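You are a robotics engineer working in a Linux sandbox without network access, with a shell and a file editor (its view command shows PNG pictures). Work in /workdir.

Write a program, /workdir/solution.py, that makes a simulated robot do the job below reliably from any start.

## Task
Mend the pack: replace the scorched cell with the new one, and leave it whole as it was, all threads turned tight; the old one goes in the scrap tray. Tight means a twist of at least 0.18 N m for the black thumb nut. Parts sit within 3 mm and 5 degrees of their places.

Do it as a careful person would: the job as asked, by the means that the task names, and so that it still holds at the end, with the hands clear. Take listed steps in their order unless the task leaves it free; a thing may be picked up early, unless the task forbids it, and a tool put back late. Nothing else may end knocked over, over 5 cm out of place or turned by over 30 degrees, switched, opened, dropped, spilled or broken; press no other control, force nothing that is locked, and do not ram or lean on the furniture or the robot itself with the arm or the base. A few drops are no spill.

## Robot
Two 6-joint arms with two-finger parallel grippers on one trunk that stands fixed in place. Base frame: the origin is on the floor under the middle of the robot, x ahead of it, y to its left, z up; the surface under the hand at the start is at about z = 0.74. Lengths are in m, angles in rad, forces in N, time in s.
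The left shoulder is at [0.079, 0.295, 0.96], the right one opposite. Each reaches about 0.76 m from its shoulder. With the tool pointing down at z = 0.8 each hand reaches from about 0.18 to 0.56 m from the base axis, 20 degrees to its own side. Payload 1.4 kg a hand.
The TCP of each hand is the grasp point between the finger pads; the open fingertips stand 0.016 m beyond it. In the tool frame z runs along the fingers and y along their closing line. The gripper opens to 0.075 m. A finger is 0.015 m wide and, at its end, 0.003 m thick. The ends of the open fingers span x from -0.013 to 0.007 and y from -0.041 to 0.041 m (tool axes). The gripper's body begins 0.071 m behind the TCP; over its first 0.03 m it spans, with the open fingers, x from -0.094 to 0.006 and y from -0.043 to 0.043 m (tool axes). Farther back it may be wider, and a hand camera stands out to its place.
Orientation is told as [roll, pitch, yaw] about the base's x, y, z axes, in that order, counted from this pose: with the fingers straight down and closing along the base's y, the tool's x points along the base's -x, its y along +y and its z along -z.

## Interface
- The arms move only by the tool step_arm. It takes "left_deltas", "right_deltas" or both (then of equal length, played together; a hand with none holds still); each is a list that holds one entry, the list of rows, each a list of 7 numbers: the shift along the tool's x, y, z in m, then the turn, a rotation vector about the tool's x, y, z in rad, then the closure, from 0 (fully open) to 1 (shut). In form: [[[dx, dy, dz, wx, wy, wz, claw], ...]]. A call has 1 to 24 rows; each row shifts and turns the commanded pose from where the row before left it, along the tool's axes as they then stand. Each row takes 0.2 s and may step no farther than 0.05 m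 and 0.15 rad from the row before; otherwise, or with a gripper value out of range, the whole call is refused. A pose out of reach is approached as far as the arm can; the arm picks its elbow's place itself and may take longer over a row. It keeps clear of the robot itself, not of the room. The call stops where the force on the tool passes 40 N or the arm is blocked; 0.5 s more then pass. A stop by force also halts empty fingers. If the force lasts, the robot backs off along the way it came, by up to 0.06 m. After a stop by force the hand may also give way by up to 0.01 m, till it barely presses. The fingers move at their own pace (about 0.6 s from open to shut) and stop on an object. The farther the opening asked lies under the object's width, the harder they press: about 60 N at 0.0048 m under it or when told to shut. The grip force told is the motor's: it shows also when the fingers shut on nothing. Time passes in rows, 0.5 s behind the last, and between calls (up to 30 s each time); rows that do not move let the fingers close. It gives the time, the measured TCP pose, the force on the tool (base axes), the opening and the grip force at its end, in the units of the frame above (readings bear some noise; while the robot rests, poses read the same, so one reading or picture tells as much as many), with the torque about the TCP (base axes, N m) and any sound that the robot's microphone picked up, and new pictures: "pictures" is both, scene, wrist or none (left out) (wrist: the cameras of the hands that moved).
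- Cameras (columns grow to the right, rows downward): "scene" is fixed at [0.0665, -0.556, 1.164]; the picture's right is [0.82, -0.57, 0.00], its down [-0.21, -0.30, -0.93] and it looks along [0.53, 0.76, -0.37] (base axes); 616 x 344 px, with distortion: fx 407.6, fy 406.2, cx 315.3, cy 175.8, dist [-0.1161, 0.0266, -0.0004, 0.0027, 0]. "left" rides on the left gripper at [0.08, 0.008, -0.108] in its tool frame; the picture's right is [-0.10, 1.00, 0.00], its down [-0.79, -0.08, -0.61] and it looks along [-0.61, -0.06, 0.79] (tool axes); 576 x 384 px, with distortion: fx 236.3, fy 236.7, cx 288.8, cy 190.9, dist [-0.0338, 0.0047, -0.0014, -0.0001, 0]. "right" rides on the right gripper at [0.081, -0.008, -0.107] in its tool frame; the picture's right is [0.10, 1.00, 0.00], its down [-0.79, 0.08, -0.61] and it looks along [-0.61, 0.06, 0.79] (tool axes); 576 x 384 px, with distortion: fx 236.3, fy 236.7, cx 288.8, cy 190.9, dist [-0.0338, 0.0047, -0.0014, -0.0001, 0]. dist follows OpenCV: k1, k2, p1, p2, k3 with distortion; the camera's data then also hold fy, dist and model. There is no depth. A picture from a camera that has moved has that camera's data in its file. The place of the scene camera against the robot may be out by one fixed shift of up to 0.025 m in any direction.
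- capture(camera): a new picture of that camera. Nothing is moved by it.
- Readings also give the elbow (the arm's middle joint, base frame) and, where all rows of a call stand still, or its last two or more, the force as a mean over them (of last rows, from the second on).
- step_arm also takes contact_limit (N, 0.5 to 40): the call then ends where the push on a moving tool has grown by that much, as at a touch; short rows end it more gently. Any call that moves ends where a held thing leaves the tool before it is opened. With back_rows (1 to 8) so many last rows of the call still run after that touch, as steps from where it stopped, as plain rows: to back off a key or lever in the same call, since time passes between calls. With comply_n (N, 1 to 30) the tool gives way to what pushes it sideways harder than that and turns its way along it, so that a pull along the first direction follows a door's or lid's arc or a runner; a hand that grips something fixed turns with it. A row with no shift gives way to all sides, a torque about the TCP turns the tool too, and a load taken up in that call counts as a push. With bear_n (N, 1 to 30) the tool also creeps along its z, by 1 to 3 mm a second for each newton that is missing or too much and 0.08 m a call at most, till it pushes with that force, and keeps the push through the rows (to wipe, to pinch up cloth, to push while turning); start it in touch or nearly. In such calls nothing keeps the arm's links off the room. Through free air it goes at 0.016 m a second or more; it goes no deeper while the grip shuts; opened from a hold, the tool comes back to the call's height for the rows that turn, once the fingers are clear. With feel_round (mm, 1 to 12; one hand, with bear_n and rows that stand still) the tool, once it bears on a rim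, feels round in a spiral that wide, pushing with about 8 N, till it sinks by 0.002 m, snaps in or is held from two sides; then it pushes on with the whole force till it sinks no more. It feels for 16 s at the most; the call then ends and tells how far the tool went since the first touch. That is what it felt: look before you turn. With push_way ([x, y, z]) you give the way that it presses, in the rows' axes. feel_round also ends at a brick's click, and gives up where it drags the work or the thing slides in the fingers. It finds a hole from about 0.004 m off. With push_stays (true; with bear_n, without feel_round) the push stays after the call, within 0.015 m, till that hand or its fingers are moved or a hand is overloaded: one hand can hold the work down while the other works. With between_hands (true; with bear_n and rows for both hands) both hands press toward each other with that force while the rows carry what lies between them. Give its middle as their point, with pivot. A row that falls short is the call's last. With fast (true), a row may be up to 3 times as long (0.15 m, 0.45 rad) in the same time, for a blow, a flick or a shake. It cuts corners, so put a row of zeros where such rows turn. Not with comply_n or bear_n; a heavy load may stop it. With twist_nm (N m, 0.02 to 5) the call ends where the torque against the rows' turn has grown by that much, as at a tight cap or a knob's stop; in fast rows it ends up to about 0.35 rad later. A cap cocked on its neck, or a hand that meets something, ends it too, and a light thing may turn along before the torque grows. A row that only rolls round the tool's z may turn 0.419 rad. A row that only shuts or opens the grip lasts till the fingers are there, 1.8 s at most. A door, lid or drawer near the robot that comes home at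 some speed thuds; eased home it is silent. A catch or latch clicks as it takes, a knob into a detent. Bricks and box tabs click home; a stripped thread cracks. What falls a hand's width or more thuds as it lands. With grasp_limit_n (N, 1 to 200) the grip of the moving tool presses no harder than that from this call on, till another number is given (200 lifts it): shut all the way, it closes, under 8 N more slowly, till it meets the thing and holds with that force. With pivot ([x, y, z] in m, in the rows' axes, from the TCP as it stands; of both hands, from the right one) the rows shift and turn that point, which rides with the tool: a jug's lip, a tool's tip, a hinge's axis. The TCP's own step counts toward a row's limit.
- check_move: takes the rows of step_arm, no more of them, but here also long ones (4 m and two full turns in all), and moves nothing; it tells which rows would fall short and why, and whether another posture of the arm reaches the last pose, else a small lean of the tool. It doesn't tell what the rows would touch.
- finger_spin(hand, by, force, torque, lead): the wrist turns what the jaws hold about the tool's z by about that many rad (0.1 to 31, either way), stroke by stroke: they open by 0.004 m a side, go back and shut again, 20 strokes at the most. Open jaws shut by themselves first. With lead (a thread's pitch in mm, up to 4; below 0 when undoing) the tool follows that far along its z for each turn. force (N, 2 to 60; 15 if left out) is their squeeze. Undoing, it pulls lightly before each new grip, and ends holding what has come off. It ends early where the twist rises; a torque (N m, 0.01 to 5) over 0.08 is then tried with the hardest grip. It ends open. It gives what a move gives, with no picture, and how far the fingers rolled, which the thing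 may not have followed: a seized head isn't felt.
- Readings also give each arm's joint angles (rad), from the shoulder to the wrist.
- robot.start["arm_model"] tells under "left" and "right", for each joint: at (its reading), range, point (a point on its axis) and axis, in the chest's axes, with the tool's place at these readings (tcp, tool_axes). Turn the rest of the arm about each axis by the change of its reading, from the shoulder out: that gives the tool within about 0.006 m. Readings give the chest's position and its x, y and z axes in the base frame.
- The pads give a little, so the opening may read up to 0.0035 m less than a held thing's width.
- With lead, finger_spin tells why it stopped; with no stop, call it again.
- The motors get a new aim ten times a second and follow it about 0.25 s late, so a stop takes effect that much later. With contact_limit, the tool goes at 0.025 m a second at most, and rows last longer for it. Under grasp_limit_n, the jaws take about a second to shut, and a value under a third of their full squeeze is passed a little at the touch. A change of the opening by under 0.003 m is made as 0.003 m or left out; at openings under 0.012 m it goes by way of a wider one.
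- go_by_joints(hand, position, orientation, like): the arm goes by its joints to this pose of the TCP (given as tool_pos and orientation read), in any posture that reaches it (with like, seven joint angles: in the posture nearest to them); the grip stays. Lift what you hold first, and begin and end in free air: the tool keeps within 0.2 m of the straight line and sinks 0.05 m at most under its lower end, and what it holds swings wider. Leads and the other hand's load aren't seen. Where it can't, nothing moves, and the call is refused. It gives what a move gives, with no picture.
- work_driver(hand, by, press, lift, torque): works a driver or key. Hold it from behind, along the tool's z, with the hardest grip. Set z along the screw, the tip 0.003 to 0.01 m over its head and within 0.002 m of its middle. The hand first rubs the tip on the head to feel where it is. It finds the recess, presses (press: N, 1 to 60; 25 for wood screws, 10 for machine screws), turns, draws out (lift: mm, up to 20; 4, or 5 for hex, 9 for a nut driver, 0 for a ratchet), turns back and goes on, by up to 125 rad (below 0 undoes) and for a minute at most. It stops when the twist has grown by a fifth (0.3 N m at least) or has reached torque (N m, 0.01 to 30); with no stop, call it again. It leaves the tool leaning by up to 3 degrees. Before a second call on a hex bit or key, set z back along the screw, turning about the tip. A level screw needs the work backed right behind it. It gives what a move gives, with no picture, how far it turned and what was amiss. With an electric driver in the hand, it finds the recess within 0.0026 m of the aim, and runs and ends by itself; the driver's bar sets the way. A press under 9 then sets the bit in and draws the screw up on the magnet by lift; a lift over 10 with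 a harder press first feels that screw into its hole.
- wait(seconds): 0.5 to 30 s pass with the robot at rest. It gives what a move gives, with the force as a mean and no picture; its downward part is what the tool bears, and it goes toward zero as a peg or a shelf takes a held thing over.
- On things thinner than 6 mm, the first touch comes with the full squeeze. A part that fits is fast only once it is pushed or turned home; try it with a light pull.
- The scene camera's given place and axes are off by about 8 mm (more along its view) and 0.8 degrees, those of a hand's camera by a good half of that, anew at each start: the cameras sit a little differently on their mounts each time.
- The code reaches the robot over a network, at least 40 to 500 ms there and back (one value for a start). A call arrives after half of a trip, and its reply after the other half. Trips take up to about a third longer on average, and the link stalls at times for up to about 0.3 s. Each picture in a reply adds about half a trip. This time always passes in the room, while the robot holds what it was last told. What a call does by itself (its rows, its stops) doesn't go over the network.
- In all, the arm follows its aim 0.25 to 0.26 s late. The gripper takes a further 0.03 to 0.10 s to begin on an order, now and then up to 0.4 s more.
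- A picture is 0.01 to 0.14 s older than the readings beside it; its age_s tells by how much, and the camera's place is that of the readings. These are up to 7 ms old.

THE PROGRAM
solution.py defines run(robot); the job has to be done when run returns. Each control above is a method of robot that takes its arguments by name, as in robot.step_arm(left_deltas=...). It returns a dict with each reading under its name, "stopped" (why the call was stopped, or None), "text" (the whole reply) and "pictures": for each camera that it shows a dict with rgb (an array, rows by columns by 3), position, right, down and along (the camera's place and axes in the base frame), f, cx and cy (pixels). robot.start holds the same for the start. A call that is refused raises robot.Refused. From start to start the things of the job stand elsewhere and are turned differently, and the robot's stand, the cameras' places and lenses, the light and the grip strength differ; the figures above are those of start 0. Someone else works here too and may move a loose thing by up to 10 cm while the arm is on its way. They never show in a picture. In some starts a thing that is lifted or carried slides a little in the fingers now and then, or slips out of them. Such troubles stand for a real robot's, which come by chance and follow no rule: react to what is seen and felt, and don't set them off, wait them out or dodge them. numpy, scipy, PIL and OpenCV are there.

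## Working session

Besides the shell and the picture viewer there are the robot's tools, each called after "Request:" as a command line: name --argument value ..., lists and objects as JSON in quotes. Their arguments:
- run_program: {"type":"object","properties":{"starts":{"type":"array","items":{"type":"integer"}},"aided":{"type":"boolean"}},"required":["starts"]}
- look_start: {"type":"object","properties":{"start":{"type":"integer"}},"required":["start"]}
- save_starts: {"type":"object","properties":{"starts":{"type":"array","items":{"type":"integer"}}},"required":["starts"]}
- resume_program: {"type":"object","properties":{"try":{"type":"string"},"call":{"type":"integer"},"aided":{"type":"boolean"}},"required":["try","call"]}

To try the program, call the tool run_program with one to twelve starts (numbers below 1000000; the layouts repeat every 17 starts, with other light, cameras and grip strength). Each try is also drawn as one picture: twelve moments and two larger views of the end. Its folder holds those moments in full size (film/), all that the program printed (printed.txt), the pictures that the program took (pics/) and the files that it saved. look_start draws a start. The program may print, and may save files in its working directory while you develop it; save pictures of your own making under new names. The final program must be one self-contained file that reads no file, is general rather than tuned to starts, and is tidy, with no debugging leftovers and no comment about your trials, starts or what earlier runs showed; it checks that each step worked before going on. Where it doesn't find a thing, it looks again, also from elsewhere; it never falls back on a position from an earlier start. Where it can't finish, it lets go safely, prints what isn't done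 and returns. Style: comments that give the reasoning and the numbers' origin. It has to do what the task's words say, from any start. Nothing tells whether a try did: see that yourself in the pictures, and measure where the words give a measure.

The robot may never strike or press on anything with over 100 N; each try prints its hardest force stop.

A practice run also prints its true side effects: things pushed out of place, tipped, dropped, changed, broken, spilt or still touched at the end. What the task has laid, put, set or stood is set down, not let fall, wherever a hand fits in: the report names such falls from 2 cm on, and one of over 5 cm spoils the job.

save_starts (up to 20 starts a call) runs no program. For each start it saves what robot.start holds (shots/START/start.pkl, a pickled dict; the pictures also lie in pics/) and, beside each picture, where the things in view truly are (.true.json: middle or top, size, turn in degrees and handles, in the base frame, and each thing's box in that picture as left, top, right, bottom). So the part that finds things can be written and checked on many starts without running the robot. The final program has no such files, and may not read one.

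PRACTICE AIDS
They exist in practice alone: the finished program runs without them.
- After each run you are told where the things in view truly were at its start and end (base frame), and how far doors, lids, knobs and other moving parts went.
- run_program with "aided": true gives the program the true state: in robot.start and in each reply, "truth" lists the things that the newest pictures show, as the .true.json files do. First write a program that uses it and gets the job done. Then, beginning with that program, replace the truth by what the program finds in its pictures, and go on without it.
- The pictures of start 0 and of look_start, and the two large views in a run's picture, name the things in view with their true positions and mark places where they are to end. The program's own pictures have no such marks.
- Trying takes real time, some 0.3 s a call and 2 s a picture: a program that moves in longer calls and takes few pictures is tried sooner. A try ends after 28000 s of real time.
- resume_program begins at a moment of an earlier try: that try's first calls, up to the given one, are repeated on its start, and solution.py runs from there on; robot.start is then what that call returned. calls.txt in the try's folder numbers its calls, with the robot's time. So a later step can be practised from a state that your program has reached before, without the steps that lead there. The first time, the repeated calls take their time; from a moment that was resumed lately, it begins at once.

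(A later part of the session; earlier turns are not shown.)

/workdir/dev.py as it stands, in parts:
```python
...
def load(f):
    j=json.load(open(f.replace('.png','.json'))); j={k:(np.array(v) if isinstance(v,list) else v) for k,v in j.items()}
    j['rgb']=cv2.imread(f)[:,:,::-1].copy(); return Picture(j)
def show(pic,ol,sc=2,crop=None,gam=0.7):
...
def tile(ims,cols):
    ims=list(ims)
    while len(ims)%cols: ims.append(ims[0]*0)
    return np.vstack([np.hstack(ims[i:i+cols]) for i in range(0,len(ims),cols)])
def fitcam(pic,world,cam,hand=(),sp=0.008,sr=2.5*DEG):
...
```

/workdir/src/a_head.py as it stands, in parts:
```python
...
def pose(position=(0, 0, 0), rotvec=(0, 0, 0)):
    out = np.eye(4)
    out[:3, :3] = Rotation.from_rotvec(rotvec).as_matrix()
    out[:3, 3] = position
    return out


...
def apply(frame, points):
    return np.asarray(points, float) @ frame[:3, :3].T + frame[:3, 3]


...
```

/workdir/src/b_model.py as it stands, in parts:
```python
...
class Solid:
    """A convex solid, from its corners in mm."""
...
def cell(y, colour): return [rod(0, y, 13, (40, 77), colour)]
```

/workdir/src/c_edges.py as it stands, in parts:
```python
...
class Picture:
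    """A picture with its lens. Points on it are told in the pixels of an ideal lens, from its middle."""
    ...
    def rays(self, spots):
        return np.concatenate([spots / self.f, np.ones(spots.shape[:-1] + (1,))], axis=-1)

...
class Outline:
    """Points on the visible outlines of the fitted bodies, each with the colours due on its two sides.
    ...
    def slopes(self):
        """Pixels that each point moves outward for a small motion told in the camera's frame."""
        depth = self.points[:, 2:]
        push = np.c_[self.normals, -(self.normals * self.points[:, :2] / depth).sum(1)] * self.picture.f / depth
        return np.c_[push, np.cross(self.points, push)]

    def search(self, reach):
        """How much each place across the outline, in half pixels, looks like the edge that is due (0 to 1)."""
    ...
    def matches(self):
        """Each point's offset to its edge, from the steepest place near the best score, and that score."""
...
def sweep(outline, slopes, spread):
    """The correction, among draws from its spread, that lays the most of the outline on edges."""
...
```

Request:
run_program --starts '[1,0,11,4]' --aided true

```text
start 1: the program ran to its end; ended at 138 s after 72 calls; force stops 0; side effects: none; picture: runs/004_start1/film.png
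truly, at the start (base frame, m): green cell middle [0.49, 0.16, 0.784], turned -90.0 degrees; green cell middle [0.49, 0.13, 0.784], turned -90.0 degrees; green cell middle [0.49, 0.1, 0.784], turned -90.0 degrees; new cell middle [0.45, 0.266, 0.772], turned 69.0 degrees; green cell middle [0.49, 0.04, 0.784], turned -90.0 degrees; pack cover middle [0.49, 0.1, 0.824], turned -90.0 degrees; black thumb nut middle [0.49, 0.187, 0.844], turned -90.0 degrees; black thumb nut middle [0.49, 0.013, 0.844], turned -90.0 degrees; scorched cell middle [0.49, 0.07, 0.784], turned -90.0 degrees; scrap top [0.49, -0.17, 0.744], turned -90.0 degrees; scrap tray middle [0.49, -0.17, 0.757], turned -90.0 degrees; five-cell pack base middle [0.49, 0.1, 0.797], turned -90.0 degrees
truly, at the end (base frame, m): green cell middle [0.49, 0.16, 0.784], turned -90.0 degrees; green cell middle [0.49, 0.13, 0.784], turned -90.0 degrees; green cell middle [0.49, 0.1, 0.784], turned -90.0 degrees; new cell middle [0.45, 0.266, 0.772], turned 69.0 degrees; green cell middle [0.49, 0.04, 0.784], turned -90.0 degrees; pack cover middle [0.49, 0.1, 0.824], turned -90.0 degrees; black thumb nut middle [0.49, 0.187, 0.844], turned -90.0 degrees; black thumb nut middle [0.49, 0.013, 0.844], turned -90.0 degrees; scorched cell middle [0.49, 0.07, 0.784], turned -90.0 degrees; scrap top [0.49, -0.17, 0.744], turned -90.0 degrees; five-cell pack base middle [0.49, 0.1, 0.797], turned -90.0 degrees; scrap tray middle [0.49, -0.17, 0.757], turned -90.0 degrees; leaflet middle [0.749, 0.065, 0.873], turned -82.0 degrees
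.3] F [3.5, -1.5, -1.9] T [-0.06, -0.03, -0.01] w 0.075 0.0 stop None
 t 105.2 cmd [0.4716 0.1101 0.9201] err mm [ 0.2  1.  -1.2] deg [ 0.  -0.2 -0.1] F [4.6, -2.0, 0.4] T [0.0, 0.05, -0.02] w 0.075 0.0 stop None
 t 108.4 cmd [0.479  0.0942 0.9175] err mm [ 0.4  0.8 -0. ] deg [-0.6 -0.2 -0. ] F [-5.3, 3.3, -2.0] T [-0.02, -0.01, -0.02] w 0.075 0.0 stop None
 t 110.0 cmd [0.453  0.152  0.8876] err mm [ 0.3  0.3 -0.5] deg [-0.5 -0.2  0.1] F [4.1, -2.1, -0.1] T [-0.02, 0.03, 0.05] w 0.075 0.1 stop None
 t 111.0 cmd [0.451  0.1569 0.884 ] err mm [-0.5  1.  -1. ] deg [-0.1 -0.1  0.2] F [2.1, -2.4, 1.2] T [-0.01, 0.04, 0.01] w 0.075 0.1 stop None
 t 112.2 cmd [0.4527 0.1564 0.8809] err mm [-0.   1.6  0.5] deg [-0.2 -0.4  0.3] F [-1.7, 0.2, 0.9] T [-0.01, 0.02, 0.04] w 0.075 0.1 stop None
 t 114.2 cmd [0.4713 0.1908 0.9204] err mm [ 0.2  0.9 -1.1] deg [-0.1 -0.6  0.4] F [-4.4, 1.1, -1.4] T [0.03, -0.06, 0.06] w 0.075 0.0 stop None
 t 115.8 cmd [0.4603 0.1014 0.8929] err mm [ 0.7  0.5 -0.1] deg [-0.5 -0.3 -0.2] F [-4.8, 2.5, -0.5] T [-0.07, 0.03, -0.05] w 0.075 0.1 stop None
 t 118.7 cmd [0.458  0.0183 0.9123] err mm [1.  0.8 0.2] deg [ 0.  -0.6  0.6] F [-2.9, 2.2, -0.5] T [-0.01, 0.0, -0.01] w 0.075 0.0 stop None
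 t 121.2 cmd [0.4432 0.1297 0.9001] err mm [ 0.1 -2.4 -0.5] deg [-0.4 -0.4 -0.6] F [-2.3, 1.3, -0.9] T [-0.04, 0.0, -0.03] w 0.075 0.0 stop None
 t 122.3 cmd [0.444  0.1313 0.9017] err mm [-0.3 -1.5 -1.2] deg [-0.3 -0.3  0. ] F [-1.6, -0.1, -2.5] T [-0.03, -0.01, 0.01] w 0.075 0.1 stop None
 t 123.5 cmd [0.444  0.1294 0.9021] err mm [ 1. -1.  0.] deg [-0.3 -0.5 -0.1] F [-2.1, 1.1, -0.6] T [-0.03, -0.05, 0.0] w 0.075 0.0 stop None
 t 125.5 cmd [0.37 0.12 0.95] err mm [ 1.6  1.4 -0.8] deg [-0.  -0.6 -0.3] F [-3.6, 2.4, -0.8] T [0.0, -0.04, -0.04] w 0.075 0.2 stop None
 t 127.0 cmd [0.37 0.12 0.83] err mm [-0.2  2.   1.4] deg [-0.1 -0.6 -0.1] F [-2.1, 1.0, 1.4] T [0.03, 0.04, 0.03] w 0.0279 0.0 stop None
 t 130.0 cmd [ 0.33 -0.2   0.95] err mm [-1.2 -1.1 -0.8] deg [-0.5  0.2 -0.4] F [-2.9, 0.1, -1.5] T [-0.02, 0.01, -0.04] w 0.075 0.1 stop None
 t 132.0 cmd [ 0.36 -0.02  0.86] err mm [-4.1  0.9 -0.6] deg [-0.1  0.5  0.2] F [-3.5, -2.3, -0.5] T [0.01, 0.07, 0.02] w 0.075 0.0 stop None
 t 133.6 cmd [ 0.33 -0.03  0.84] err mm [-1.4  0.3 -0.6] deg [-0.   0.2  0. ] F [3.7, 2.5, -0.2] T [-0.06, 0.0, 0.02] w 0.075 0.1 stop None
 t 137.1 cmd [0.37 0.12 0.83] err mm [ 0.6  1.1 -2. ] deg [ 0.1 -0.2  0.5] F [-2.9, 2.3, -0.4] T [0.0, 0.01, 0.05] w 0.0279 0.1 stop None

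start 0: the program ran to its end; ended at 120 s after 72 calls; force stops 0; side effects: none; picture: runs/004_start0/film.png
truly, at the start (base frame, m): green cell middle [0.54, 0.16, 0.784], turned -90.0 degrees; green cell middle [0.54, 0.13, 0.784], turned -90.0 degrees; green cell middle [0.54, 0.1, 0.784], turned -90.0 degrees; new cell middle [0.616, 0.311, 0.772], turned -177.0 degrees; green cell middle [0.54, 0.04, 0.784], turned -90.0 degrees; pack cover middle [0.54, 0.1, 0.824], turned -90.0 degrees; black thumb nut middle [0.54, 0.187, 0.844], turned -90.0 degrees; black thumb nut middle [0.54, 0.013, 0.844], turned -90.0 degrees; scorched cell middle [0.54, 0.07, 0.784], turned -90.0 degrees; scrap top [0.54, -0.17, 0.744], turned -90.0 degrees; five-cell pack base middle [0.54, 0.1, 0.797], turned -90.0 degrees; scrap tray middle [0.54, -0.17, 0.757], turned -90.0 degrees
truly, at the end (base frame, m): green cell middle [0.54, 0.16, 0.784], turned -90.0 degrees; green cell middle [0.54, 0.13, 0.784], turned -90.0 degrees; green cell middle [0.54, 0.1, 0.784], turned -90.0 degrees; new cell middle [0.616, 0.311, 0.772], turned -177.0 degrees; green cell middle [0.54, 0.04, 0.784], turned -90.0 degrees; pack cover middle [0.54, 0.1, 0.824], turned -90.0 degrees; black thumb nut middle [0.54, 0.187, 0.844], turned -90.0 degrees; black thumb nut middle [0.54, 0.013, 0.844], turned -90.0 degrees; scorched cell middle [0.54, 0.07, 0.784], turned -90.0 degrees; scrap top [0.54, -0.17, 0.744], turned -90.0 degrees; five-cell pack base middle [0.54, 0.1, 0.797], turned -90.0 degrees; scrap tray middle [0.54, -0.17, 0.757], turned -90.0 degrees; leaflet middle [0.758, -0.01, 0.873], turned -98.0 degrees
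g [ 0.2 -0.   0.7] F [-6.3, 1.5, -0.9] T [0.03, 0.01, 0.07] w 0.0744 0.0 stop None
 t 92.5 cmd [0.5133 0.1341 0.9004] err mm [0.9 0.8 0.3] deg [ 0.2 -0.4  0.5] F [3.6, -0.8, 0.9] T [0.05, 0.02, 0.05] w 0.0744 0.0 stop None
 t 93.7 cmd [0.5159 0.0864 0.8994] err mm [-0.5  1.1 -1.6] deg [0.8 0.5 0.3] F [0.4, -1.3, -1.6] T [-0.02, 0.04, -0.01] w 0.0744 0.0 stop None
 t 96.1 cmd [0.5208 0.2113 0.8974] err mm [-0.2 -1.1  1.2] deg [-0.1 -0.3 -0.4] F [-7.6, 1.5, -0.9] T [-0.03, -0.04, -0.05] w 0.0744 0.0 stop None
 t 97.0 cmd [0.5253 0.2082 0.8987] err mm [-0.1 -0.8  0.8] deg [-0.2 -0.3 -0.5] F [-7.2, 1.7, -1.8] T [0.01, -0.02, -0.02] w 0.0744 0.1 stop None
 t 97.8 cmd [0.5234 0.2113 0.8982] err mm [-1.1 -0.9 -1.3] deg [-0.   0.3 -0.2] F [6.0, -1.5, 1.1] T [0.0, 0.03, -0.02] w 0.0744 0.0 stop None
 t 99.6 cmd [0.5124 0.1139 0.9219] err mm [-0.7  2.7 -1.2] deg [0.3 0.3 0.3] F [4.8, -2.8, 0.7] T [0.04, 0.06, 0.07] w 0.0744 0.0 stop None
 t 102.0 cmd [0.5129 0.1773 0.9284] err mm [-0.  -0.7  1.2] deg [ 0.1 -0.2 -0.3] F [-4.8, 1.8, -0.6] T [-0.02, 0.0, -0.03] w 0.0744 0.1 stop None
 t 104.8 cmd [0.5378 0.046  0.8962] err mm [ 0.2  1.3 -0.2] deg [-0.  -0.2  0.5] F [4.0, -1.2, -0.2] T [0.01, 0.02, 0.06] w 0.0744 0.0 stop None
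 t 105.8 cmd [0.5147 0.0453 0.8949] err mm [-1.4  0.2 -1.9] deg [ 0.5  0.2 -0.3] F [4.7, -2.8, 0.4] T [0.05, 0.08, -0.08] w 0.0744 0.2 stop None
 t 106.6 cmd [0.5118 0.0452 0.8947] err mm [-0.8  0.7 -2. ] deg [ 0.5  0.2 -0.3] F [4.5, -3.3, 0.3] T [0.02, 0.06, -0.1] w 0.0744 0.1 stop None
 t 107.4 cmd [0.5097 0.0527 0.8908] err mm [-1.3  0.3 -1.9] deg [0.4 0.1 0.2] F [3.3, -2.7, -1.0] T [0.03, 0.04, 0.02] w 0.0744 0.1 stop None
 t 109.4 cmd [0.42 0.12 0.95] err mm [-1.5  0.4  0.2] deg [ 0.3 -0.4 -0.4] F [-5.6, 2.9, -1.0] T [0.0, -0.02, -0.03] w 0.0744 0.1 stop None
 t 110.6 cmd [0.42 0.12 0.83] err mm [-0.7 -0.   2. ] deg [ 0.2 -0.2 -0.1] F [-0.2, 0.3, 1.3] T [0.06, 0.03, 0.01] w 0.0285 0.0 stop None
 t 113.3 cmd [ 0.33 -0.2   0.95] err mm [-1.8 -0.2 -1.2] deg [-0.3  0.2 -0.6] F [2.5, 0.4, 0.7] T [-0.06, 0.05, -0.05] w 0.075 0.1 stop None
 t 115.1 cmd [ 0.41 -0.02  0.86] err mm [-0.8 -0.8 -0.9] deg [0.  0.1 0.2] F [-4.6, -2.1, -0.3] T [-0.01, 0.02, 0.06] w 0.075 0.0 stop None
 t 116.3 cmd [ 0.38 -0.03  0.84] err mm [ 0.5  0.3 -1.1] deg [-0.4  0.1  0.2] F [4.6, 2.0, -0.7] T [-0.05, 0.04, 0.05] w 0.075 0.1 stop None
 t 119.4 cmd [0.42 0.12 0.83] err mm [-1.2  1.  -0.8] deg [0.4 0.1 0.4] F [4.6, -2.9, -0.7] T [0.01, 0.02, 0.04] w 0.0285 0.1 stop None

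start 11: the program ran to its end; ended at 126 s after 72 calls; force stops 0; side effects: none; picture: runs/004_start11/film.png
truly, at the start (base frame, m): green cell middle [0.49, 0.21, 0.784], turned -90.0 degrees; green cell middle [0.49, 0.18, 0.784], turned -90.0 degrees; green cell middle [0.49, 0.15, 0.784], turned -90.0 degrees; new cell middle [0.567, 0.35, 0.772], turned -56.0 degrees; green cell middle [0.49, 0.09, 0.784], turned -90.0 degrees; pack cover middle [0.49, 0.15, 0.824], turned -90.0 degrees; black thumb nut middle [0.49, 0.237, 0.844], turned -90.0 degrees; black thumb nut middle [0.49, 0.063, 0.844], turned -90.0 degrees; scorched cell middle [0.49, 0.12, 0.784], turned -90.0 degrees; scrap top [0.49, -0.12, 0.744], turned -90.0 degrees; scrap tray middle [0.49, -0.12, 0.757], turned -90.0 degrees; five-cell pack base middle [0.49, 0.15, 0.797], turned -90.0 degrees
truly, at the end (base frame, m): green cell middle [0.49, 0.21, 0.784], turned -90.0 degrees; green cell middle [0.49, 0.18, 0.784], turned -90.0 degrees; green cell middle [0.49, 0.15, 0.784], turned -90.0 degrees; new cell middle [0.567, 0.35, 0.772], turned -56.0 degrees; green cell middle [0.49, 0.09, 0.784], turned -90.0 degrees; pack cover middle [0.49, 0.15, 0.824], turned -90.0 degrees; black thumb nut middle [0.49, 0.237, 0.844], turned -90.0 degrees; black thumb nut middle [0.49, 0.063, 0.844], turned -90.0 degrees; scorched cell middle [0.49, 0.12, 0.784], turned -90.0 degrees; scrap top [0.49, -0.12, 0.744], turned -90.0 degrees; five-cell pack base middle [0.49, 0.15, 0.797], turned -90.0 degrees; scrap tray middle [0.49, -0.12, 0.757], turned -90.0 degrees; leaflet middle [0.785, 0.095, 0.873], turned -83.0 degrees
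   1.6] deg [0.2 0.2 0.3] F [-4.1, 0.6, -1.4] T [0.04, 0.01, 0.06] w 0.0747 0.1 stop None
 t 91.5 cmd [0.4568 0.1826 0.9132] err mm [-0.3 -0.7  0.7] deg [-0.3 -0.2 -0.3] F [-3.8, 1.2, -0.9] T [-0.03, 0.0, -0.03] w 0.0747 0.1 stop None
 t 94.0 cmd [0.4358 0.1974 0.9074] err mm [ 1.4 -0.3 -0.5] deg [0.2 0.1 0.6] F [3.2, -1.5, -0.4] T [-0.02, -0.06, 0.04] w 0.0747 0.0 stop None
 t 95.7 cmd [0.455  0.0741 0.9013] err mm [-0.2  0.1 -1.2] deg [-0.1  0.1  0.1] F [2.1, -0.5, 0.9] T [0.08, 0.06, -0.04] w 0.0747 0.2 stop None
 t 96.6 cmd [0.4516 0.0697 0.9024] err mm [ 0.  -0.8 -2.2] deg [-0.2  0.3 -0. ] F [0.2, -0.2, -1.5] T [-0.02, 0.04, -0.03] w 0.0747 0.0 stop None
 t 97.5 cmd [0.443  0.0697 0.9049] err mm [-0.  -0.4 -0.9] deg [-0.2  0.3 -0. ] F [5.5, -2.5, 1.4] T [0.0, 0.06, 0.01] w 0.0747 0.0 stop None
 t 101.0 cmd [0.4897 0.2573 0.9241] err mm [ 0.1 -1.7  1.5] deg [-0.1 -0.  -0.3] F [-2.8, 1.8, -1.7] T [-0.04, -0.06, -0.05] w 0.0747 0.1 stop None
 t 105.5 cmd [0.4726 0.2512 0.9147] err mm [0.5 0.3 0.8] deg [-0.2 -0.1  0.2] F [-5.6, -0.1, -1.3] T [-0.02, 0.01, 0.06] w 0.0747 0.1 stop None
 t 110.0 cmd [0.4471 0.2331 0.8973] err mm [ 1.1 -0.5  0.3] deg [-0.2 -0.1 -0.2] F [-3.8, 1.8, -0.9] T [-0.03, -0.04, -0.04] w 0.0747 0.1 stop None
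 t 111.3 cmd [0.4742 0.2086 0.9038] err mm [-1.  -1.5 -1.5] deg [ 0.   0.4 -0.4] F [4.5, -1.6, 0.0] T [0.0, 0.09, -0.05] w 0.0747 0.0 stop None
 t 112.2 cmd [0.4717 0.2118 0.9066] err mm [-0.7 -1.1 -1.1] deg [-0.1  0.1 -0.1] F [2.6, -1.2, 0.2] T [0.0, 0.0, 0.01] w 0.0747 0.0 stop None
 t 113.1 cmd [0.4782 0.2162 0.9052] err mm [-1.5 -0.3  0.5] deg [0.2 0.  0.1] F [-0.5, -0.2, -0.6] T [0.03, 0.05, 0.06] w 0.0747 0.1 stop None
 t 115.2 cmd [0.37 0.17 0.95] err mm [0.4 0.1 0.5] deg [0.1 0.  0.4] F [-4.6, 2.3, -1.3] T [0.05, -0.06, 0.05] w 0.0747 0.0 stop None
 t 116.5 cmd [0.37 0.17 0.83] err mm [ 2.  -2.4  0.7] deg [ 0.1 -0.1  0.1] F [0.6, 0.3, 1.7] T [0.0, 0.06, 0.02] w 0.0282 0.1 stop None
 t 119.3 cmd [ 0.33 -0.2   0.95] err mm [-1.6 -1.2 -0.2] deg [-0.1  0.4 -0.6] F [-0.6, -0.3, -0.1] T [-0.05, 0.03, -0.08] w 0.075 0.1 stop None
 t 121.4 cmd [0.36 0.03 0.86] err mm [-2.   0.2 -1.7] deg [0.  0.1 0.1] F [-3.0, -3.3, 0.6] T [-0.02, 0.1, 0.02] w 0.075 0.0 stop None
 t 122.7 cmd [0.33 0.02 0.84] err mm [-0.6  0.3 -1. ] deg [-0.3  0.3  0.2] F [2.7, 3.1, -1.5] T [-0.04, 0.04, 0.04] w 0.075 0.0 stop None
 t 125.8 cmd [0.37 0.17 0.83] err mm [-0.2  0.1 -0.1] deg [0.2 0.2 0.2] F [2.3, -0.9, 0.6] T [0.02, 0.0, 0.06] w 0.0282 0.1 stop None

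start 4: the program ran to its end; ended at 115 s after 72 calls; force stops 0; side effects: none; picture: runs/004_start4/film.png
truly, at the start (base frame, m): green cell middle [0.49, 0.11, 0.784], turned -90.0 degrees; green cell middle [0.49, 0.08, 0.784], turned -90.0 degrees; green cell middle [0.49, 0.05, 0.784], turned -90.0 degrees; new cell middle [0.395, 0.258, 0.772], turned -83.0 degrees; green cell middle [0.49, -0.01, 0.784], turned -90.0 degrees; pack cover middle [0.49, 0.05, 0.824], turned -90.0 degrees; black thumb nut middle [0.49, 0.137, 0.844], turned -90.0 degrees; black thumb nut middle [0.49, -0.037, 0.844], turned -90.0 degrees; scorched cell middle [0.49, 0.02, 0.784], turned -90.0 degrees; scrap top [0.49, -0.22, 0.744], turned -90.0 degrees; five-cell pack base middle [0.49, 0.05, 0.797], turned -90.0 degrees; scrap tray middle [0.49, -0.22, 0.757], turned -90.0 degrees
truly, at the end (base frame, m): green cell middle [0.49, 0.11, 0.784], turned -90.0 degrees; green cell middle [0.49, 0.08, 0.784], turned -90.0 degrees; green cell middle [0.49, 0.05, 0.784], turned -90.0 degrees; new cell middle [0.395, 0.258, 0.772], turned -83.0 degrees; green cell middle [0.49, -0.01, 0.784], turned -90.0 degrees; pack cover middle [0.49, 0.05, 0.824], turned -90.0 degrees; black thumb nut middle [0.49, 0.137, 0.844], turned -90.0 degrees; black thumb nut middle [0.49, -0.037, 0.844], turned -90.0 degrees; scorched cell middle [0.49, 0.02, 0.784], turned -90.0 degrees; five-cell pack base middle [0.49, 0.05, 0.797], turned -90.0 degrees; scrap tray middle [0.49, -0.22, 0.757], turned -90.0 degrees; leaflet middle [0.738, 0.135, 0.873], turned -102.0 degrees
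[-5.0, 1.4, -1.4] T [-0.02, -0.03, -0.06] w 0.0749 0.1 stop None
 t 86.0 cmd [ 0.4632 -0.0198  0.8851] err mm [ 0.1 -0.3  1.6] deg [ 0.3 -0.3  0.3] F [-5.9, 5.3, -1.7] T [-0.04, -0.03, 0.03] w 0.0749 0.0 stop None
 t 88.4 cmd [0.4645 0.1191 0.9045] err mm [-1.  -1.2  1.1] deg [ 0.1  0.3 -0.4] F [-3.0, 1.8, -1.5] T [0.0, -0.05, -0.04] w 0.0749 0.1 stop None
 t 92.0 cmd [0.4615 0.1575 0.9047] err mm [-0.2 -1.1  1. ] deg [0.3 0.  0.5] F [-4.0, -0.1, -0.9] T [0.04, -0.06, 0.0] w 0.0749 0.0 stop None
 t 92.8 cmd [0.4605 0.1597 0.9084] err mm [-0.1 -0.7 -1. ] deg [0.3 0.  0.3] F [3.7, -0.8, 0.4] T [0.02, 0.01, 0.06] w 0.0749 0.1 stop None
 t 93.7 cmd [0.4586 0.1641 0.9108] err mm [-0.3 -0.8 -0.4] deg [ 0.5 -0.1  0.3] F [3.5, -0.2, 0.4] T [-0.01, -0.03, 0.0] w 0.0749 0.1 stop None
 t 94.7 cmd [0.4624 0.1815 0.9087] err mm [-1.7  0.1 -0.8] deg [ 0.4 -0.1 -0.1] F [2.0, 0.2, 0.7] T [0.04, 0.03, -0.02] w 0.0749 0.0 stop None
 t 98.0 cmd [0.4506 0.053  0.8952] err mm [-0.   0.1  1.6] deg [-0.3 -0.1 -0.4] F [-5.5, 4.5, -1.6] T [-0.05, -0.02, -0.03] w 0.0749 0.1 stop None
 t 100.0 cmd [0.4333 0.0806 0.8959] err mm [ 0.9 -1.6  0.7] deg [ 0.3 -0.2  0.6] F [5.3, -4.1, 0.8] T [-0.02, -0.05, 0.01] w 0.0749 0.1 stop None
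 t 101.3 cmd [0.4847 0.0734 0.9261] err mm [-2.5 -0.5 -0.6] deg [ 0.6  0.3 -0.3] F [-0.3, 0.2, -1.2] T [-0.06, 0.01, -0.04] w 0.0749 0.0 stop None
 t 102.1 cmd [0.4849 0.0764 0.9248] err mm [-1.7 -0.3 -0.7] deg [ 0.5  0.3 -0. ] F [2.9, -2.6, 1.3] T [0.03, 0.03, 0.01] w 0.0749 0.2 stop None
 t 102.9 cmd [0.4839 0.0788 0.9253] err mm [-1.4 -0.3 -1.1] deg [0.6 0.5 0.2] F [3.5, -1.5, 0.7] T [0.03, 0.02, 0.04] w 0.0749 0.1 stop None
 t 105.0 cmd [0.37 0.07 0.95] err mm [-0.4 -0.9  1.1] deg [ 0.2 -0.5 -0.4] F [2.1, -2.0, 0.9] T [0.02, -0.06, -0.05] w 0.0749 0.0 stop None
 t 106.2 cmd [0.37 0.07 0.83] err mm [-0.2 -0.3  0.8] deg [ 0.1 -0.3  0.1] F [-0.7, -0.6, 1.5] T [0.03, 0.03, -0.04] w 0.0283 0.1 stop None
 t 109.0 cmd [ 0.33 -0.2   0.95] err mm [-1.3 -0.4 -0.8] deg [-0.2  0.2 -0.4] F [-2.7, 0.3, -1.6] T [-0.04, -0.01, -0.01] w 0.0749 0.1 stop None
 t 110.5 cmd [ 0.36 -0.07  0.86] err mm [-2.1  0.1 -1.5] deg [-0.1  0.   0.3] F [-3.0, -1.7, 0.1] T [-0.03, 0.04, 0.03] w 0.0749 0.0 stop None
 t 111.8 cmd [ 0.33 -0.08  0.84] err mm [-1.7  0.1 -1.2] deg [-0.   0.4  0.4] F [2.9, 1.5, 0.0] T [-0.04, 0.02, 0.05] w 0.0749 0.1 stop None
 t 114.9 cmd [0.37 0.07 0.83] err mm [-0.8 -0.2 -0.8] deg [ 0.3 -0.   0.6] F [2.5, -1.4, -0.5] T [0.02, 0.0, 0.09] w 0.0283 0.1 stop None
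```

```bash
cd /workdir; ls runs/004_start1/pics | grep png | tr '\n' ' '; python3 -c "
exec(open('dev.py').read())
fs=sorted(glob.glob('runs/004_start1/pics/*left.png')); fr=sorted(glob.glob('runs/004_start1/pics/*right.png'))
o=[]
for f,c in [(fs[1],(120,130,500,384)),(fs[3],(120,130,500,384)),(fr[1],(100,40,480,294)),(fr[2],(100,40,480,294))]:
    im=cv2.imread(f)[c[1]:c[3],c[0]:c[2]]; o.append(cv2.resize((255*(im/255.)**0.55).astype(np.uint8),None,fx=2.2,fy=2.2,interpolation=cv2.INTER_CUBIC))
cv2.imwrite('v/a.png',tile(o,2))
"
```

```text
000_left.png 000_right.png 000_scene.png 005_left.png 006_left.png 007_left.png 008_left.png 009_left.png 011_left.png 013_left.png 015_left.png 016_left.png 018_left.png 019_left.png 020_left.png 021_left.png 023_left.png 024_left.png 025_left.png 027_left.png 028_left.png 029_left.png 030_left.png 032_left.png 033_left.png 035_left.png 036_left.png 037_left.png 039_left.png 040_left.png 041_left.png 042_left.png 044_left.png 045_left.png 047_left.png 048_left.png 050_left.png 051_left.png 052_left.png 053_left.png 055_left.png 056_left.png 058_left.png 059_left.png 060_left.png 062_left.png 063_left.png 065_left.png 066_left.png 068_left.png 069_left.png 070_left.png 071_left.png 073_left.png 074_left.png 075_left.png 077_left.png 078_left.png 079_left.png 080_left.png 082_left.png 083_left.png 084_left.png 089_right.png 090_right.png 092_left.png 093_left.png 094_right.png 
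```

View /workdir/v/a.png

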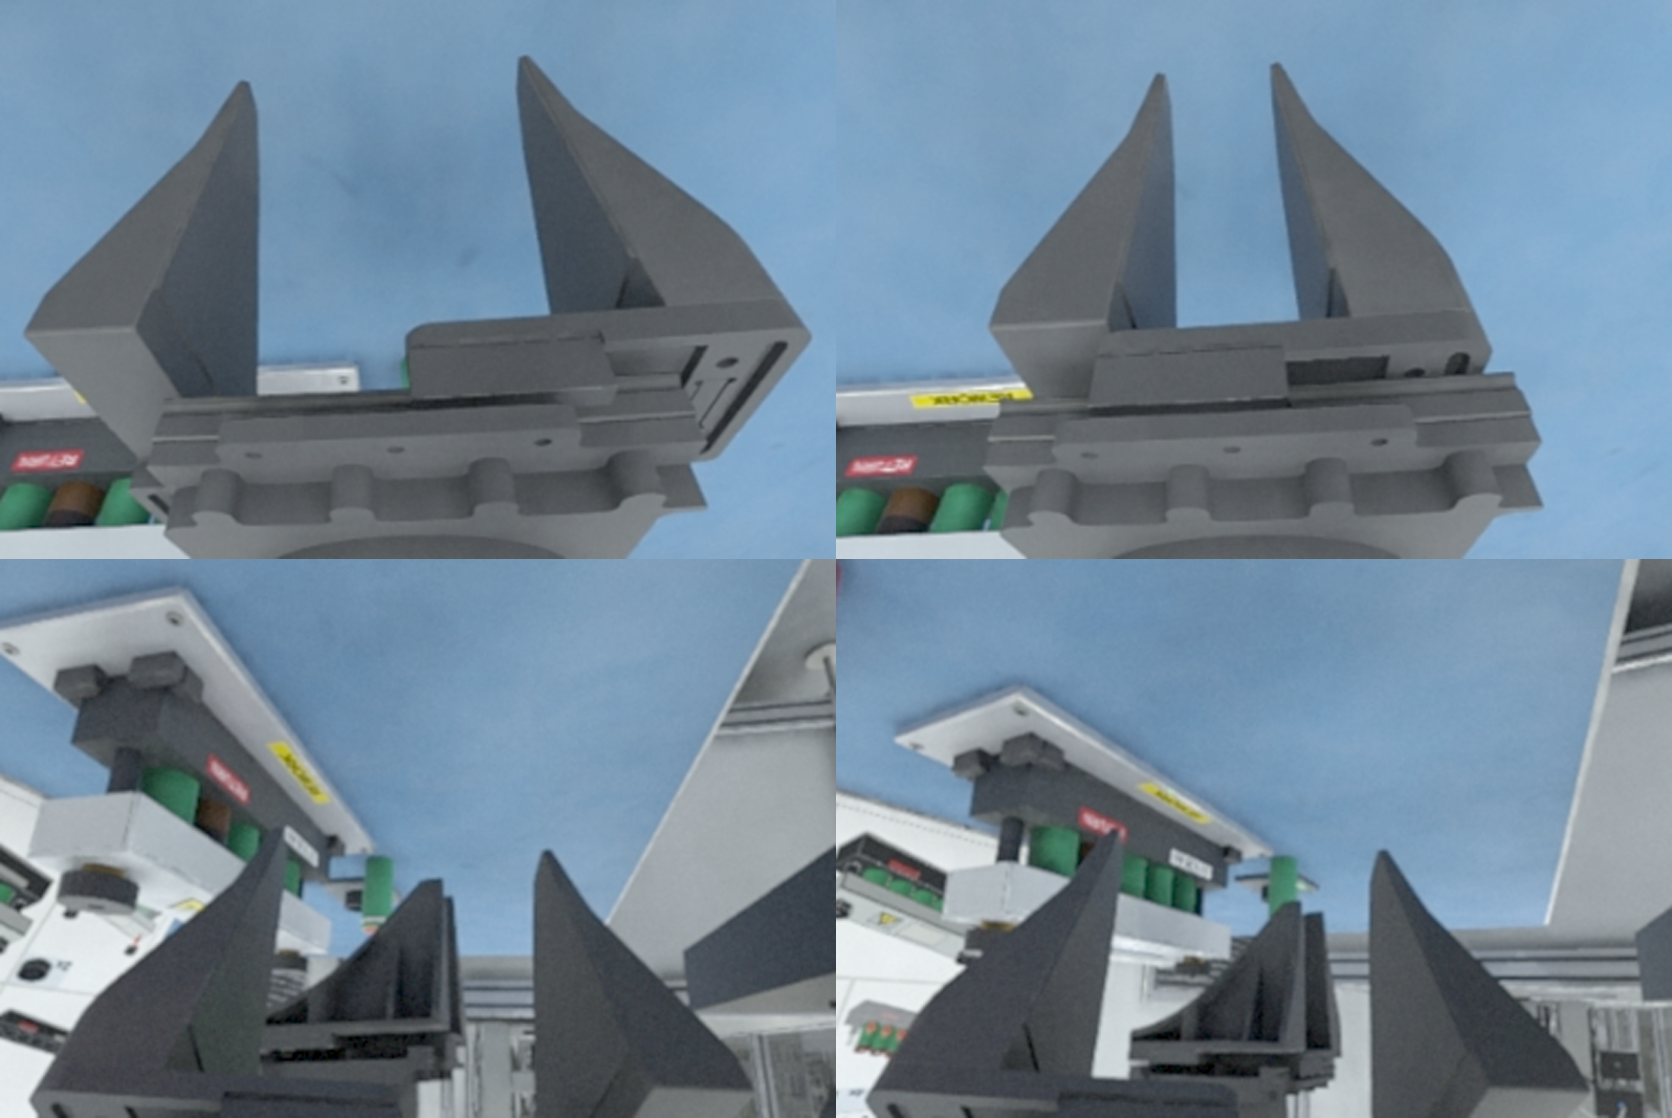

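```bash
cd /workdir; cat >> dev.py <<'E'
DOWN=np.diag([-1.,1,-1])
def toolpose(r,h):
    T=np.eye(4);T[:3,:3]=Rotation.from_euler('xyz',r[h+'_orientation']).as_matrix()@DOWN;T[:3,3]=r[h+'_tool_pos'];return T
def ideal(pic,uv):
    d=pic.data;K=np.array([[d['f'],0,d['cx']],[0,d['fy'],d['cy']],[0,0,1]])
    return cv2.undistortPoints(np.array(uv,float).reshape(-1,1,2),K,np.array(d['dist'],float))[:,0]*d['f']
E
cat > t2.py <<'E'
exec(open('dev.py').read())
st,logs=pickle.load(open('runs/004_start1/log.pkl','rb'))
Ms=[inv(toolpose(r,'left'))@Picture(r['pictures']['left']).read for r in logs if 'left' in r.get('pictures',{})]
M=Ms[0]@exp(np.mean([log(inv(Ms[0])@m) for m in Ms],0));print(np.round(M,4), np.std([log(inv(M)@m) for m in Ms],0)*1e3)
A=Picture(logs[1]['pictures']['left']);B=Picture(logs[3]['pictures']['left']);dw=(logs[1]['left_grip_width']-logs[3]['left_grip_width'])/2
print([r['left_grip_width'] for r in logs[:7]])
def uv(p): return (np.array(p)+.5)/2.2-.5+[120,130]
for s,n,a,b in [(-1,'tip',(246,82),(325,74)),(-1,'sh',(257,110),(335,100)),(-1,'knee',(195,145),(293,133)),(-1,'k2',(45,295),(165,290)),(-1,'base',(25,332),(153,327)),(-1,'bin',(135,328),(274,323)),
 (1,'tip',(524,56),(440,64)),(1,'sh',(518,90),(436,95)),(1,'knee',(575,108),(476,120)),(1,'k2',(740,235),(600,238)),(1,'bin',(665,305),(512,317)),(1,'slide',(410,330),(1096-836,347))]:
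    ra=M[:3,:3]@A.rays(ideal(A,uv(a)))[0];rb=M[:3,:3]@B.rays(ideal(B,uv(b)))[0]
    t=np.linalg.lstsq(np.c_[ra,-rb],[0,s*dw,0],rcond=None)[0];p=M[:3,3]+t[0]*ra
    print(s,n,p*1e3-[0,s*37.5,0])
# side view
P=pose((0.49,0.1,0.74))
W=[(BENCH,P),(FIXTURE,P),(COVER,P)]+[(cell(y,BROWN if y==-30 else GREEN),P) for y in (-60,-30,0,30,60)]
pr=Picture(logs[-5]['pictures']['right']);cr=fitcam(pr,W,pr.read);pl=Picture(logs[-3]['picL']['left']);cl=fitcam(pl,W,pl.read);print(cr[2:4],cl[2:4])
T=inv(cl[0]@inv(M))@cr[0]
for p in [(442,878),(421,882),(400,905),(370,935),(340,965),(310,990),(275,1018),(445,1020)]:
    r=T[:3,:3]@pr.rays(ideal(pr,(np.array(p)-[0,559]+.5)/2.2-.5+[100,40]))[0];t=(-0.015-T[1,3])/r[1];print(p,(T[:3,3]+t*r)*1e3)
E
python3 t2.py
```

```text
[[-0.099 -0.786 -0.61   0.08 ]
 [ 0.995 -0.078 -0.061  0.008]
 [ 0.    -0.613  0.79  -0.107]
 [ 0.     0.     0.     1.   ]] [0.218 0.278 0.333 0.625 0.718 0.701]
[0.075, 0.075, 0.048, 0.029, 0.0111, 0.0, 0.075]
-1 tip [ 4.281  1.783 19.704]
-1 sh [-3.202  3.889 16.051]
-1 knee [  9.402  -2.144 -14.902]
-1 k2 [  5.316 -22.013 -51.29 ]
-1 base [  5.681 -21.497 -59.061]
-1 bin [  8.177  -0.018 -60.818]
1 tip [ 6.018  5.179 17.947]
1 sh [-3.291  3.656 15.445]
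1 knee [ 6.802 10.744 -8.796]
1 k2 [  8.899  25.065 -50.598]
1 bin [  8.124   7.962 -62.089]
1 slide [  8.887 -30.623 -64.032]
(np.float64(0.4634703196347032), np.float64(0.4223167150071008)) (np.float64(0.4080370942812983), np.float64(0.29941197479395243))
(442, 878) [  7.734 -15.     17.318]
(421, 882) [ -3.682 -15.     16.36 ]
(400, 905) [-15.405 -15.      4.718]
(370, 935) [-32.002 -15.    -10.207]
(340, 965) [-48.49 -15.   -25.04]
(310, 990) [-65.018 -15.    -37.186]
(275, 1018) [-84.386 -15.    -50.795]
(445, 1020) [  6.457 -15.    -55.674]
```

```bash
cd /workdir; cat > ba.py <<'E'
exec(open('/workdir/dev.py').read())
def rodp(x,y,r,zs):
    t=np.arange(32)*np.pi/16
    return [(x+r*np.cos(a),y+r*np.sin(a),z) for a in t for z in zs]
def boxp(xs,ys,zs): return [(x,y,z) for x in xs for y in ys for z in zs]
class Shape:
    """fn(params)->list of (points,colour,traced)"""
    def __init__(s,fn,par,sig):
        s.fn=fn;s.names=list(par);s.x0=np.array([par[n] for n in s.names],float);s.x=s.x0.copy();s.sig=np.array([sig.get(n,sig['*']) for n in s.names]);s.build()
    def pts(s,x):
        return s.fn(type('P',(),dict(zip(s.names,x))))
    def build(s):
        l=s.pts(s.x);s.solids=[Solid(*e) for e in l]
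        d=[s.pts(s.x+np.eye(len(s.x))[k]*0.01) for k in range(len(s.x))]
        for i,so in enumerate(s.solids):
            P=np.array(l[i][0],float);so.shape=s
            D=np.stack([(np.array(dk[i][0],float)-P)/0.01 for dk in d],-1)*MM
            idx=np.linalg.norm(so.edges[:,:,None]-P*MM,axis=-1).argmin(-1);so.D=D[idx]
def shapejac(ol,bodies,shape):
    scene=[(s,f) for ss,f,_ in bodies for s in ss];J=np.zeros((len(ol.points),len(shape.x)));push=ol.slopes()[:,:3]
    for i in np.unique(ol.solids):
        so,f=scene[i]
        if getattr(so,'shape',None) is not shape: continue
        m=ol.solids==i;P=apply(inv(f),ol.points[m]);a=so.edges[:,0];d=so.edges[:,1]-a
        t=np.clip(((P[:,None]-a)*d).sum(-1)/(d*d).sum(-1),0,1);e=np.linalg.norm(a+t[...,None]*d-P[:,None],axis=-1).argmin(1);t=t[np.arange(len(e)),e][:,None,None]
        J[m]=np.einsum('ni,nik->nk',push[m]@f[:3,:3],so.D[e,0]*(1-t)+so.D[e,1]*t)
    return J
def bundle(shape,groups,S,reaches,verbose=True):
    """groups: dicts with x (twist), views: [(pic, fn(x)->bodies)]; the last unknown is the edge bias (px toward the bright side)"""
    Si=np.linalg.inv(S);n=len(shape.x);bias=0
    for reach in reaches:
        H=np.diag(np.r_[1/shape.sig**2,1]);g=np.r_[(shape.x0-shape.x)/shape.sig**2,0];back=[];rs=[]
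        for G in groups:
            Js,Ks,os,ss=[],[],[],[]
            for pic,fn in G['views']:
                b=fn(G['x']);ol=Outline(pic,b)
                if not len(ol.points): continue
                ol.search(reach);o,s=ol.matches();sg=np.sign(ol.step.sum(1))
                Js.append(ol.slopes());Ks.append(np.c_[shapejac(ol,b,shape),sg]);os.append(o-bias*sg);ss.append(s)
            J,K,o,s=np.vstack(Js),np.vstack(Ks),np.concatenate(os),np.concatenate(ss);d=np.zeros(6)
            for k in range(4):
                w=np.clip(s*3-0.3,0,1)/(1+((o-J@d)/(0.35*reach))**2)**2
                A=(J.T*w)@J+Si;a=(J.T*w)@o-Si@G['x'];d=np.linalg.solve(A,a)
            B=(J.T*w)@K;H+=(K.T*w)@K-B.T@np.linalg.solve(A,B);g+=(K.T*w)@o-B.T@d;back.append((A,a,B))
            r=o-J@d;ok=(s>0.2)&(abs(r)<1);G['ok']=ok.mean();G['rms']=np.sqrt(np.mean(r[ok]**2));G['C']=np.linalg.inv(A)
        dx=np.linalg.solve(H,g);shape.x+=dx[:n];bias+=dx[n];shape.build()
        for G,(A,a,B) in zip(groups,back): G['x']=log(exp(np.linalg.solve(A,a-B@dx))@exp(G['x']))
        if verbose: print('reach',reach,'ok %.3f rms %.3f bias %.3f'%(np.mean([G['ok'] for G in groups]),np.nanmean([G['rms'] for G in groups]),bias))
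    sd=np.sqrt(np.diag(np.linalg.inv(H)))
    print(', '.join('%s=%.2f'%(k,v)+('?' if e>0.25 else '') for k,v,e in zip(shape.names,shape.x,sd)))
def mount(side):
    s=1 if side=='left' else -1
    M=np.eye(4);M[:3,:3]=Rotation.from_matrix(np.array([[-0.099*s,-0.786,-0.61],[0.995,-0.078*s,-0.061*s],[0,-0.613,0.79]])).as_matrix();M[:3,3]=[0.0803,0.008*s,-0.1073];return M
E
cat > t3.py <<'E'
exec(open('ba.py').read())
FING=(52,52,52)
def finger(p):
    L=[(p.z0,p.n0,p.f0,p.t0,p.t0),(p.z1,p.n1,p.f1,p.t1,3),(-30,p.n2,p.f2,p.t2,3),(p.z3,p.n3,p.f3,p.t3,3),(p.z4,p.n3,-92,p.t3,p.t3)]
    out=[]
    for s in (-1,1):
        for a,b in zip(L,L[1:]):
            out.append(([q for z,n,f,t,u in (a,b) for q in ((n,0,z),(n,s*t,z),(f,0,z),(f,s*u,z))],FING,True))
    return out
sh=Shape(finger,dict(z0=16,n0=7,f0=-3,t0=3,z1=-10,n1=7,f1=-32,t1=6.5,n2=7,f2=-55,t2=14.3,z3=-51,n3=7,f3=-84,t3=22.5,z4=-60),{'*':3,'z0':0.01,'n0':0.01,'n1':.3,'n2':.3,'n3':.3})
BODY=[box((-94,12),(-48,48),(-100,-61),UNKNOWN)]
SKY=[box((-5000,5000),(-5000,5000),(1000,1010),BLUE,False)]
def mk(r,side,pic):
    M=inv(toolpose(r,side))@pic.read;w=r[side+'_grip_width']/2
    def fn(x):
        T=exp(x)@inv(M)
        return [(sh.solids[:4],T@pose((0,-w,0)),0),(sh.solids[4:],T@pose((0,w,0)),0),(BODY,T,None),(SKY,np.eye(4),None)]
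    return pic,fn
groups=[]
for d in sorted(glob.glob('runs/004_*')):
    st,logs=pickle.load(open(d+'/log.pkl','rb'))
    groups.append(dict(n=d,x=np.zeros(6),views=[mk(r,'left',Picture(r['pictures']['left'])) for r in logs[1:7]]))
for d in sorted(glob.glob('shots/*')):
    st=pickle.load(open(d+'/start.pkl','rb'))
    for side in('left','right'): groups.append(dict(n=d+side,x=np.zeros(6),views=[mk(st,side,Picture(st['pictures'][side]))]))
S=np.diag([0.003]*3+[0.4*DEG]*3)**2
for G in groups:
    pic,fn=G['views'][0];ol=Outline(pic,fn(G['x']));G['x']=sweep(ol,ol.slopes(),S)
bundle(sh,groups,S,(6,5,4,3,3,2,2,2))
X=np.array([G['x'] for G in groups])/([MM]*3+[DEG]*3)
print(X.mean(0),X.std(0));print(X[:4]);print([round(G['ok'],2) for G in groups])
for G in groups:
    if G['n'] in('shots/1left','shots/0left','shots/11left','shots/4left'):print(G['n'],G['x']/([MM]*3+[DEG]*3))
cv2.imwrite('v/a.png',tile([show(p,Outline(p,f(G['x'])),2,(120,130,500,330)) for G in (groups[1],groups[2]) for p,f in G['views'][:3:2]],2))
E
python3 t3.py
```

```text
reach 6 ok 0.581 rms 0.464 bias -0.333
reach 5 ok 0.733 rms 0.370 bias -0.483
reach 4 ok 0.745 rms 0.341 bias -0.514
reach 3 ok 0.729 rms 0.310 bias -0.462
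reach 3 ok 0.729 rms 0.306 bias -0.426
reach 2 ok 0.710 rms 0.276 bias -0.341
reach 2 ok 0.703 rms 0.265 bias -0.307
reach 2 ok 0.702 rms 0.265 bias -0.289
z0=16.00, n0=7.00, f0=-5.85, t0=2.83, z1=-11.59, n1=7.19, f1=-26.27, t1=7.57, n2=6.96, f2=-37.11, t2=15.48, z3=-52.07, n3=8.47, f3=-83.90?, t3=22.78, z4=-62.86
[ 0.16   0.181  0.827 -0.057 -0.014 -0.028] [2.132 2.882 5.242 0.201 0.203 0.23 ]
[[-0.91   1.609 -4.05  -0.462  0.176  0.039]
 [ 3.665 -0.762  1.573 -0.133 -0.066 -0.109]
 [ 0.982 -1.554 -4.118  0.167 -0.379  0.204]
 [-1.732  4.771  6.42  -0.189  0.45  -0.283]]
[np.float64(0.76), np.float64(0.8), np.float64(0.8), np.float64(0.79), np.float64(0.67), np.float64(0.76), np.float64(0.72), np.float64(0.6), np.float64(0.73), np.float64(0.7), np.float64(0.79), np.float64(0.62), np.float64(0.81), np.float64(0.71), np.float64(0.72), np.float64(0.63), np.float64(0.7), np.float64(0.71), np.float64(0.72), np.float64(0.8), np.float64(0.64), np.float64(0.75), np.float64(0.72), np.float64(0.58), np.float64(0.75), np.float64(0.63), np.float64(0.74), np.float64(0.62), np.float64(0.7), np.float64(0.73), np.float64(0.69), np.float64(0.31), np.float64(0.74), np.float64(0.75), np.float64(0.69), np.float64(0.86), np.float64(0.72), np.float64(0.71), np.float64(0.67), np.float64(0.71), np.float64(0.72), np.float64(0.78), np.float64(0.76), np.float64(0.61), np.float64(0.68), np.float64(0.76), np.float64(0.71), np.float64(0.76), np.float64(0.64), np.float64(0.64), np.float64(0.71), np.float64(0.79), np.float64(0.68), np.float64(0.62), np.float64(0.66), np.float64(0.71), np.float64(0.75), np.float64(0.66), np.float64(0.74), np.float64(0.58), np.float64(0.71), np.float64(0.63)]
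shots/0left [-0.988  1.833 -4.003 -0.291  0.196  0.033]
shots/1left [ 3.553 -1.003  1.621 -0.098  0.144 -0.222]
shots/11left [ 0.14  -1.336 -3.82   0.218 -0.032  0.   ]
shots/4left [-1.122  4.966  6.202  0.043  0.227 -0.175]
```

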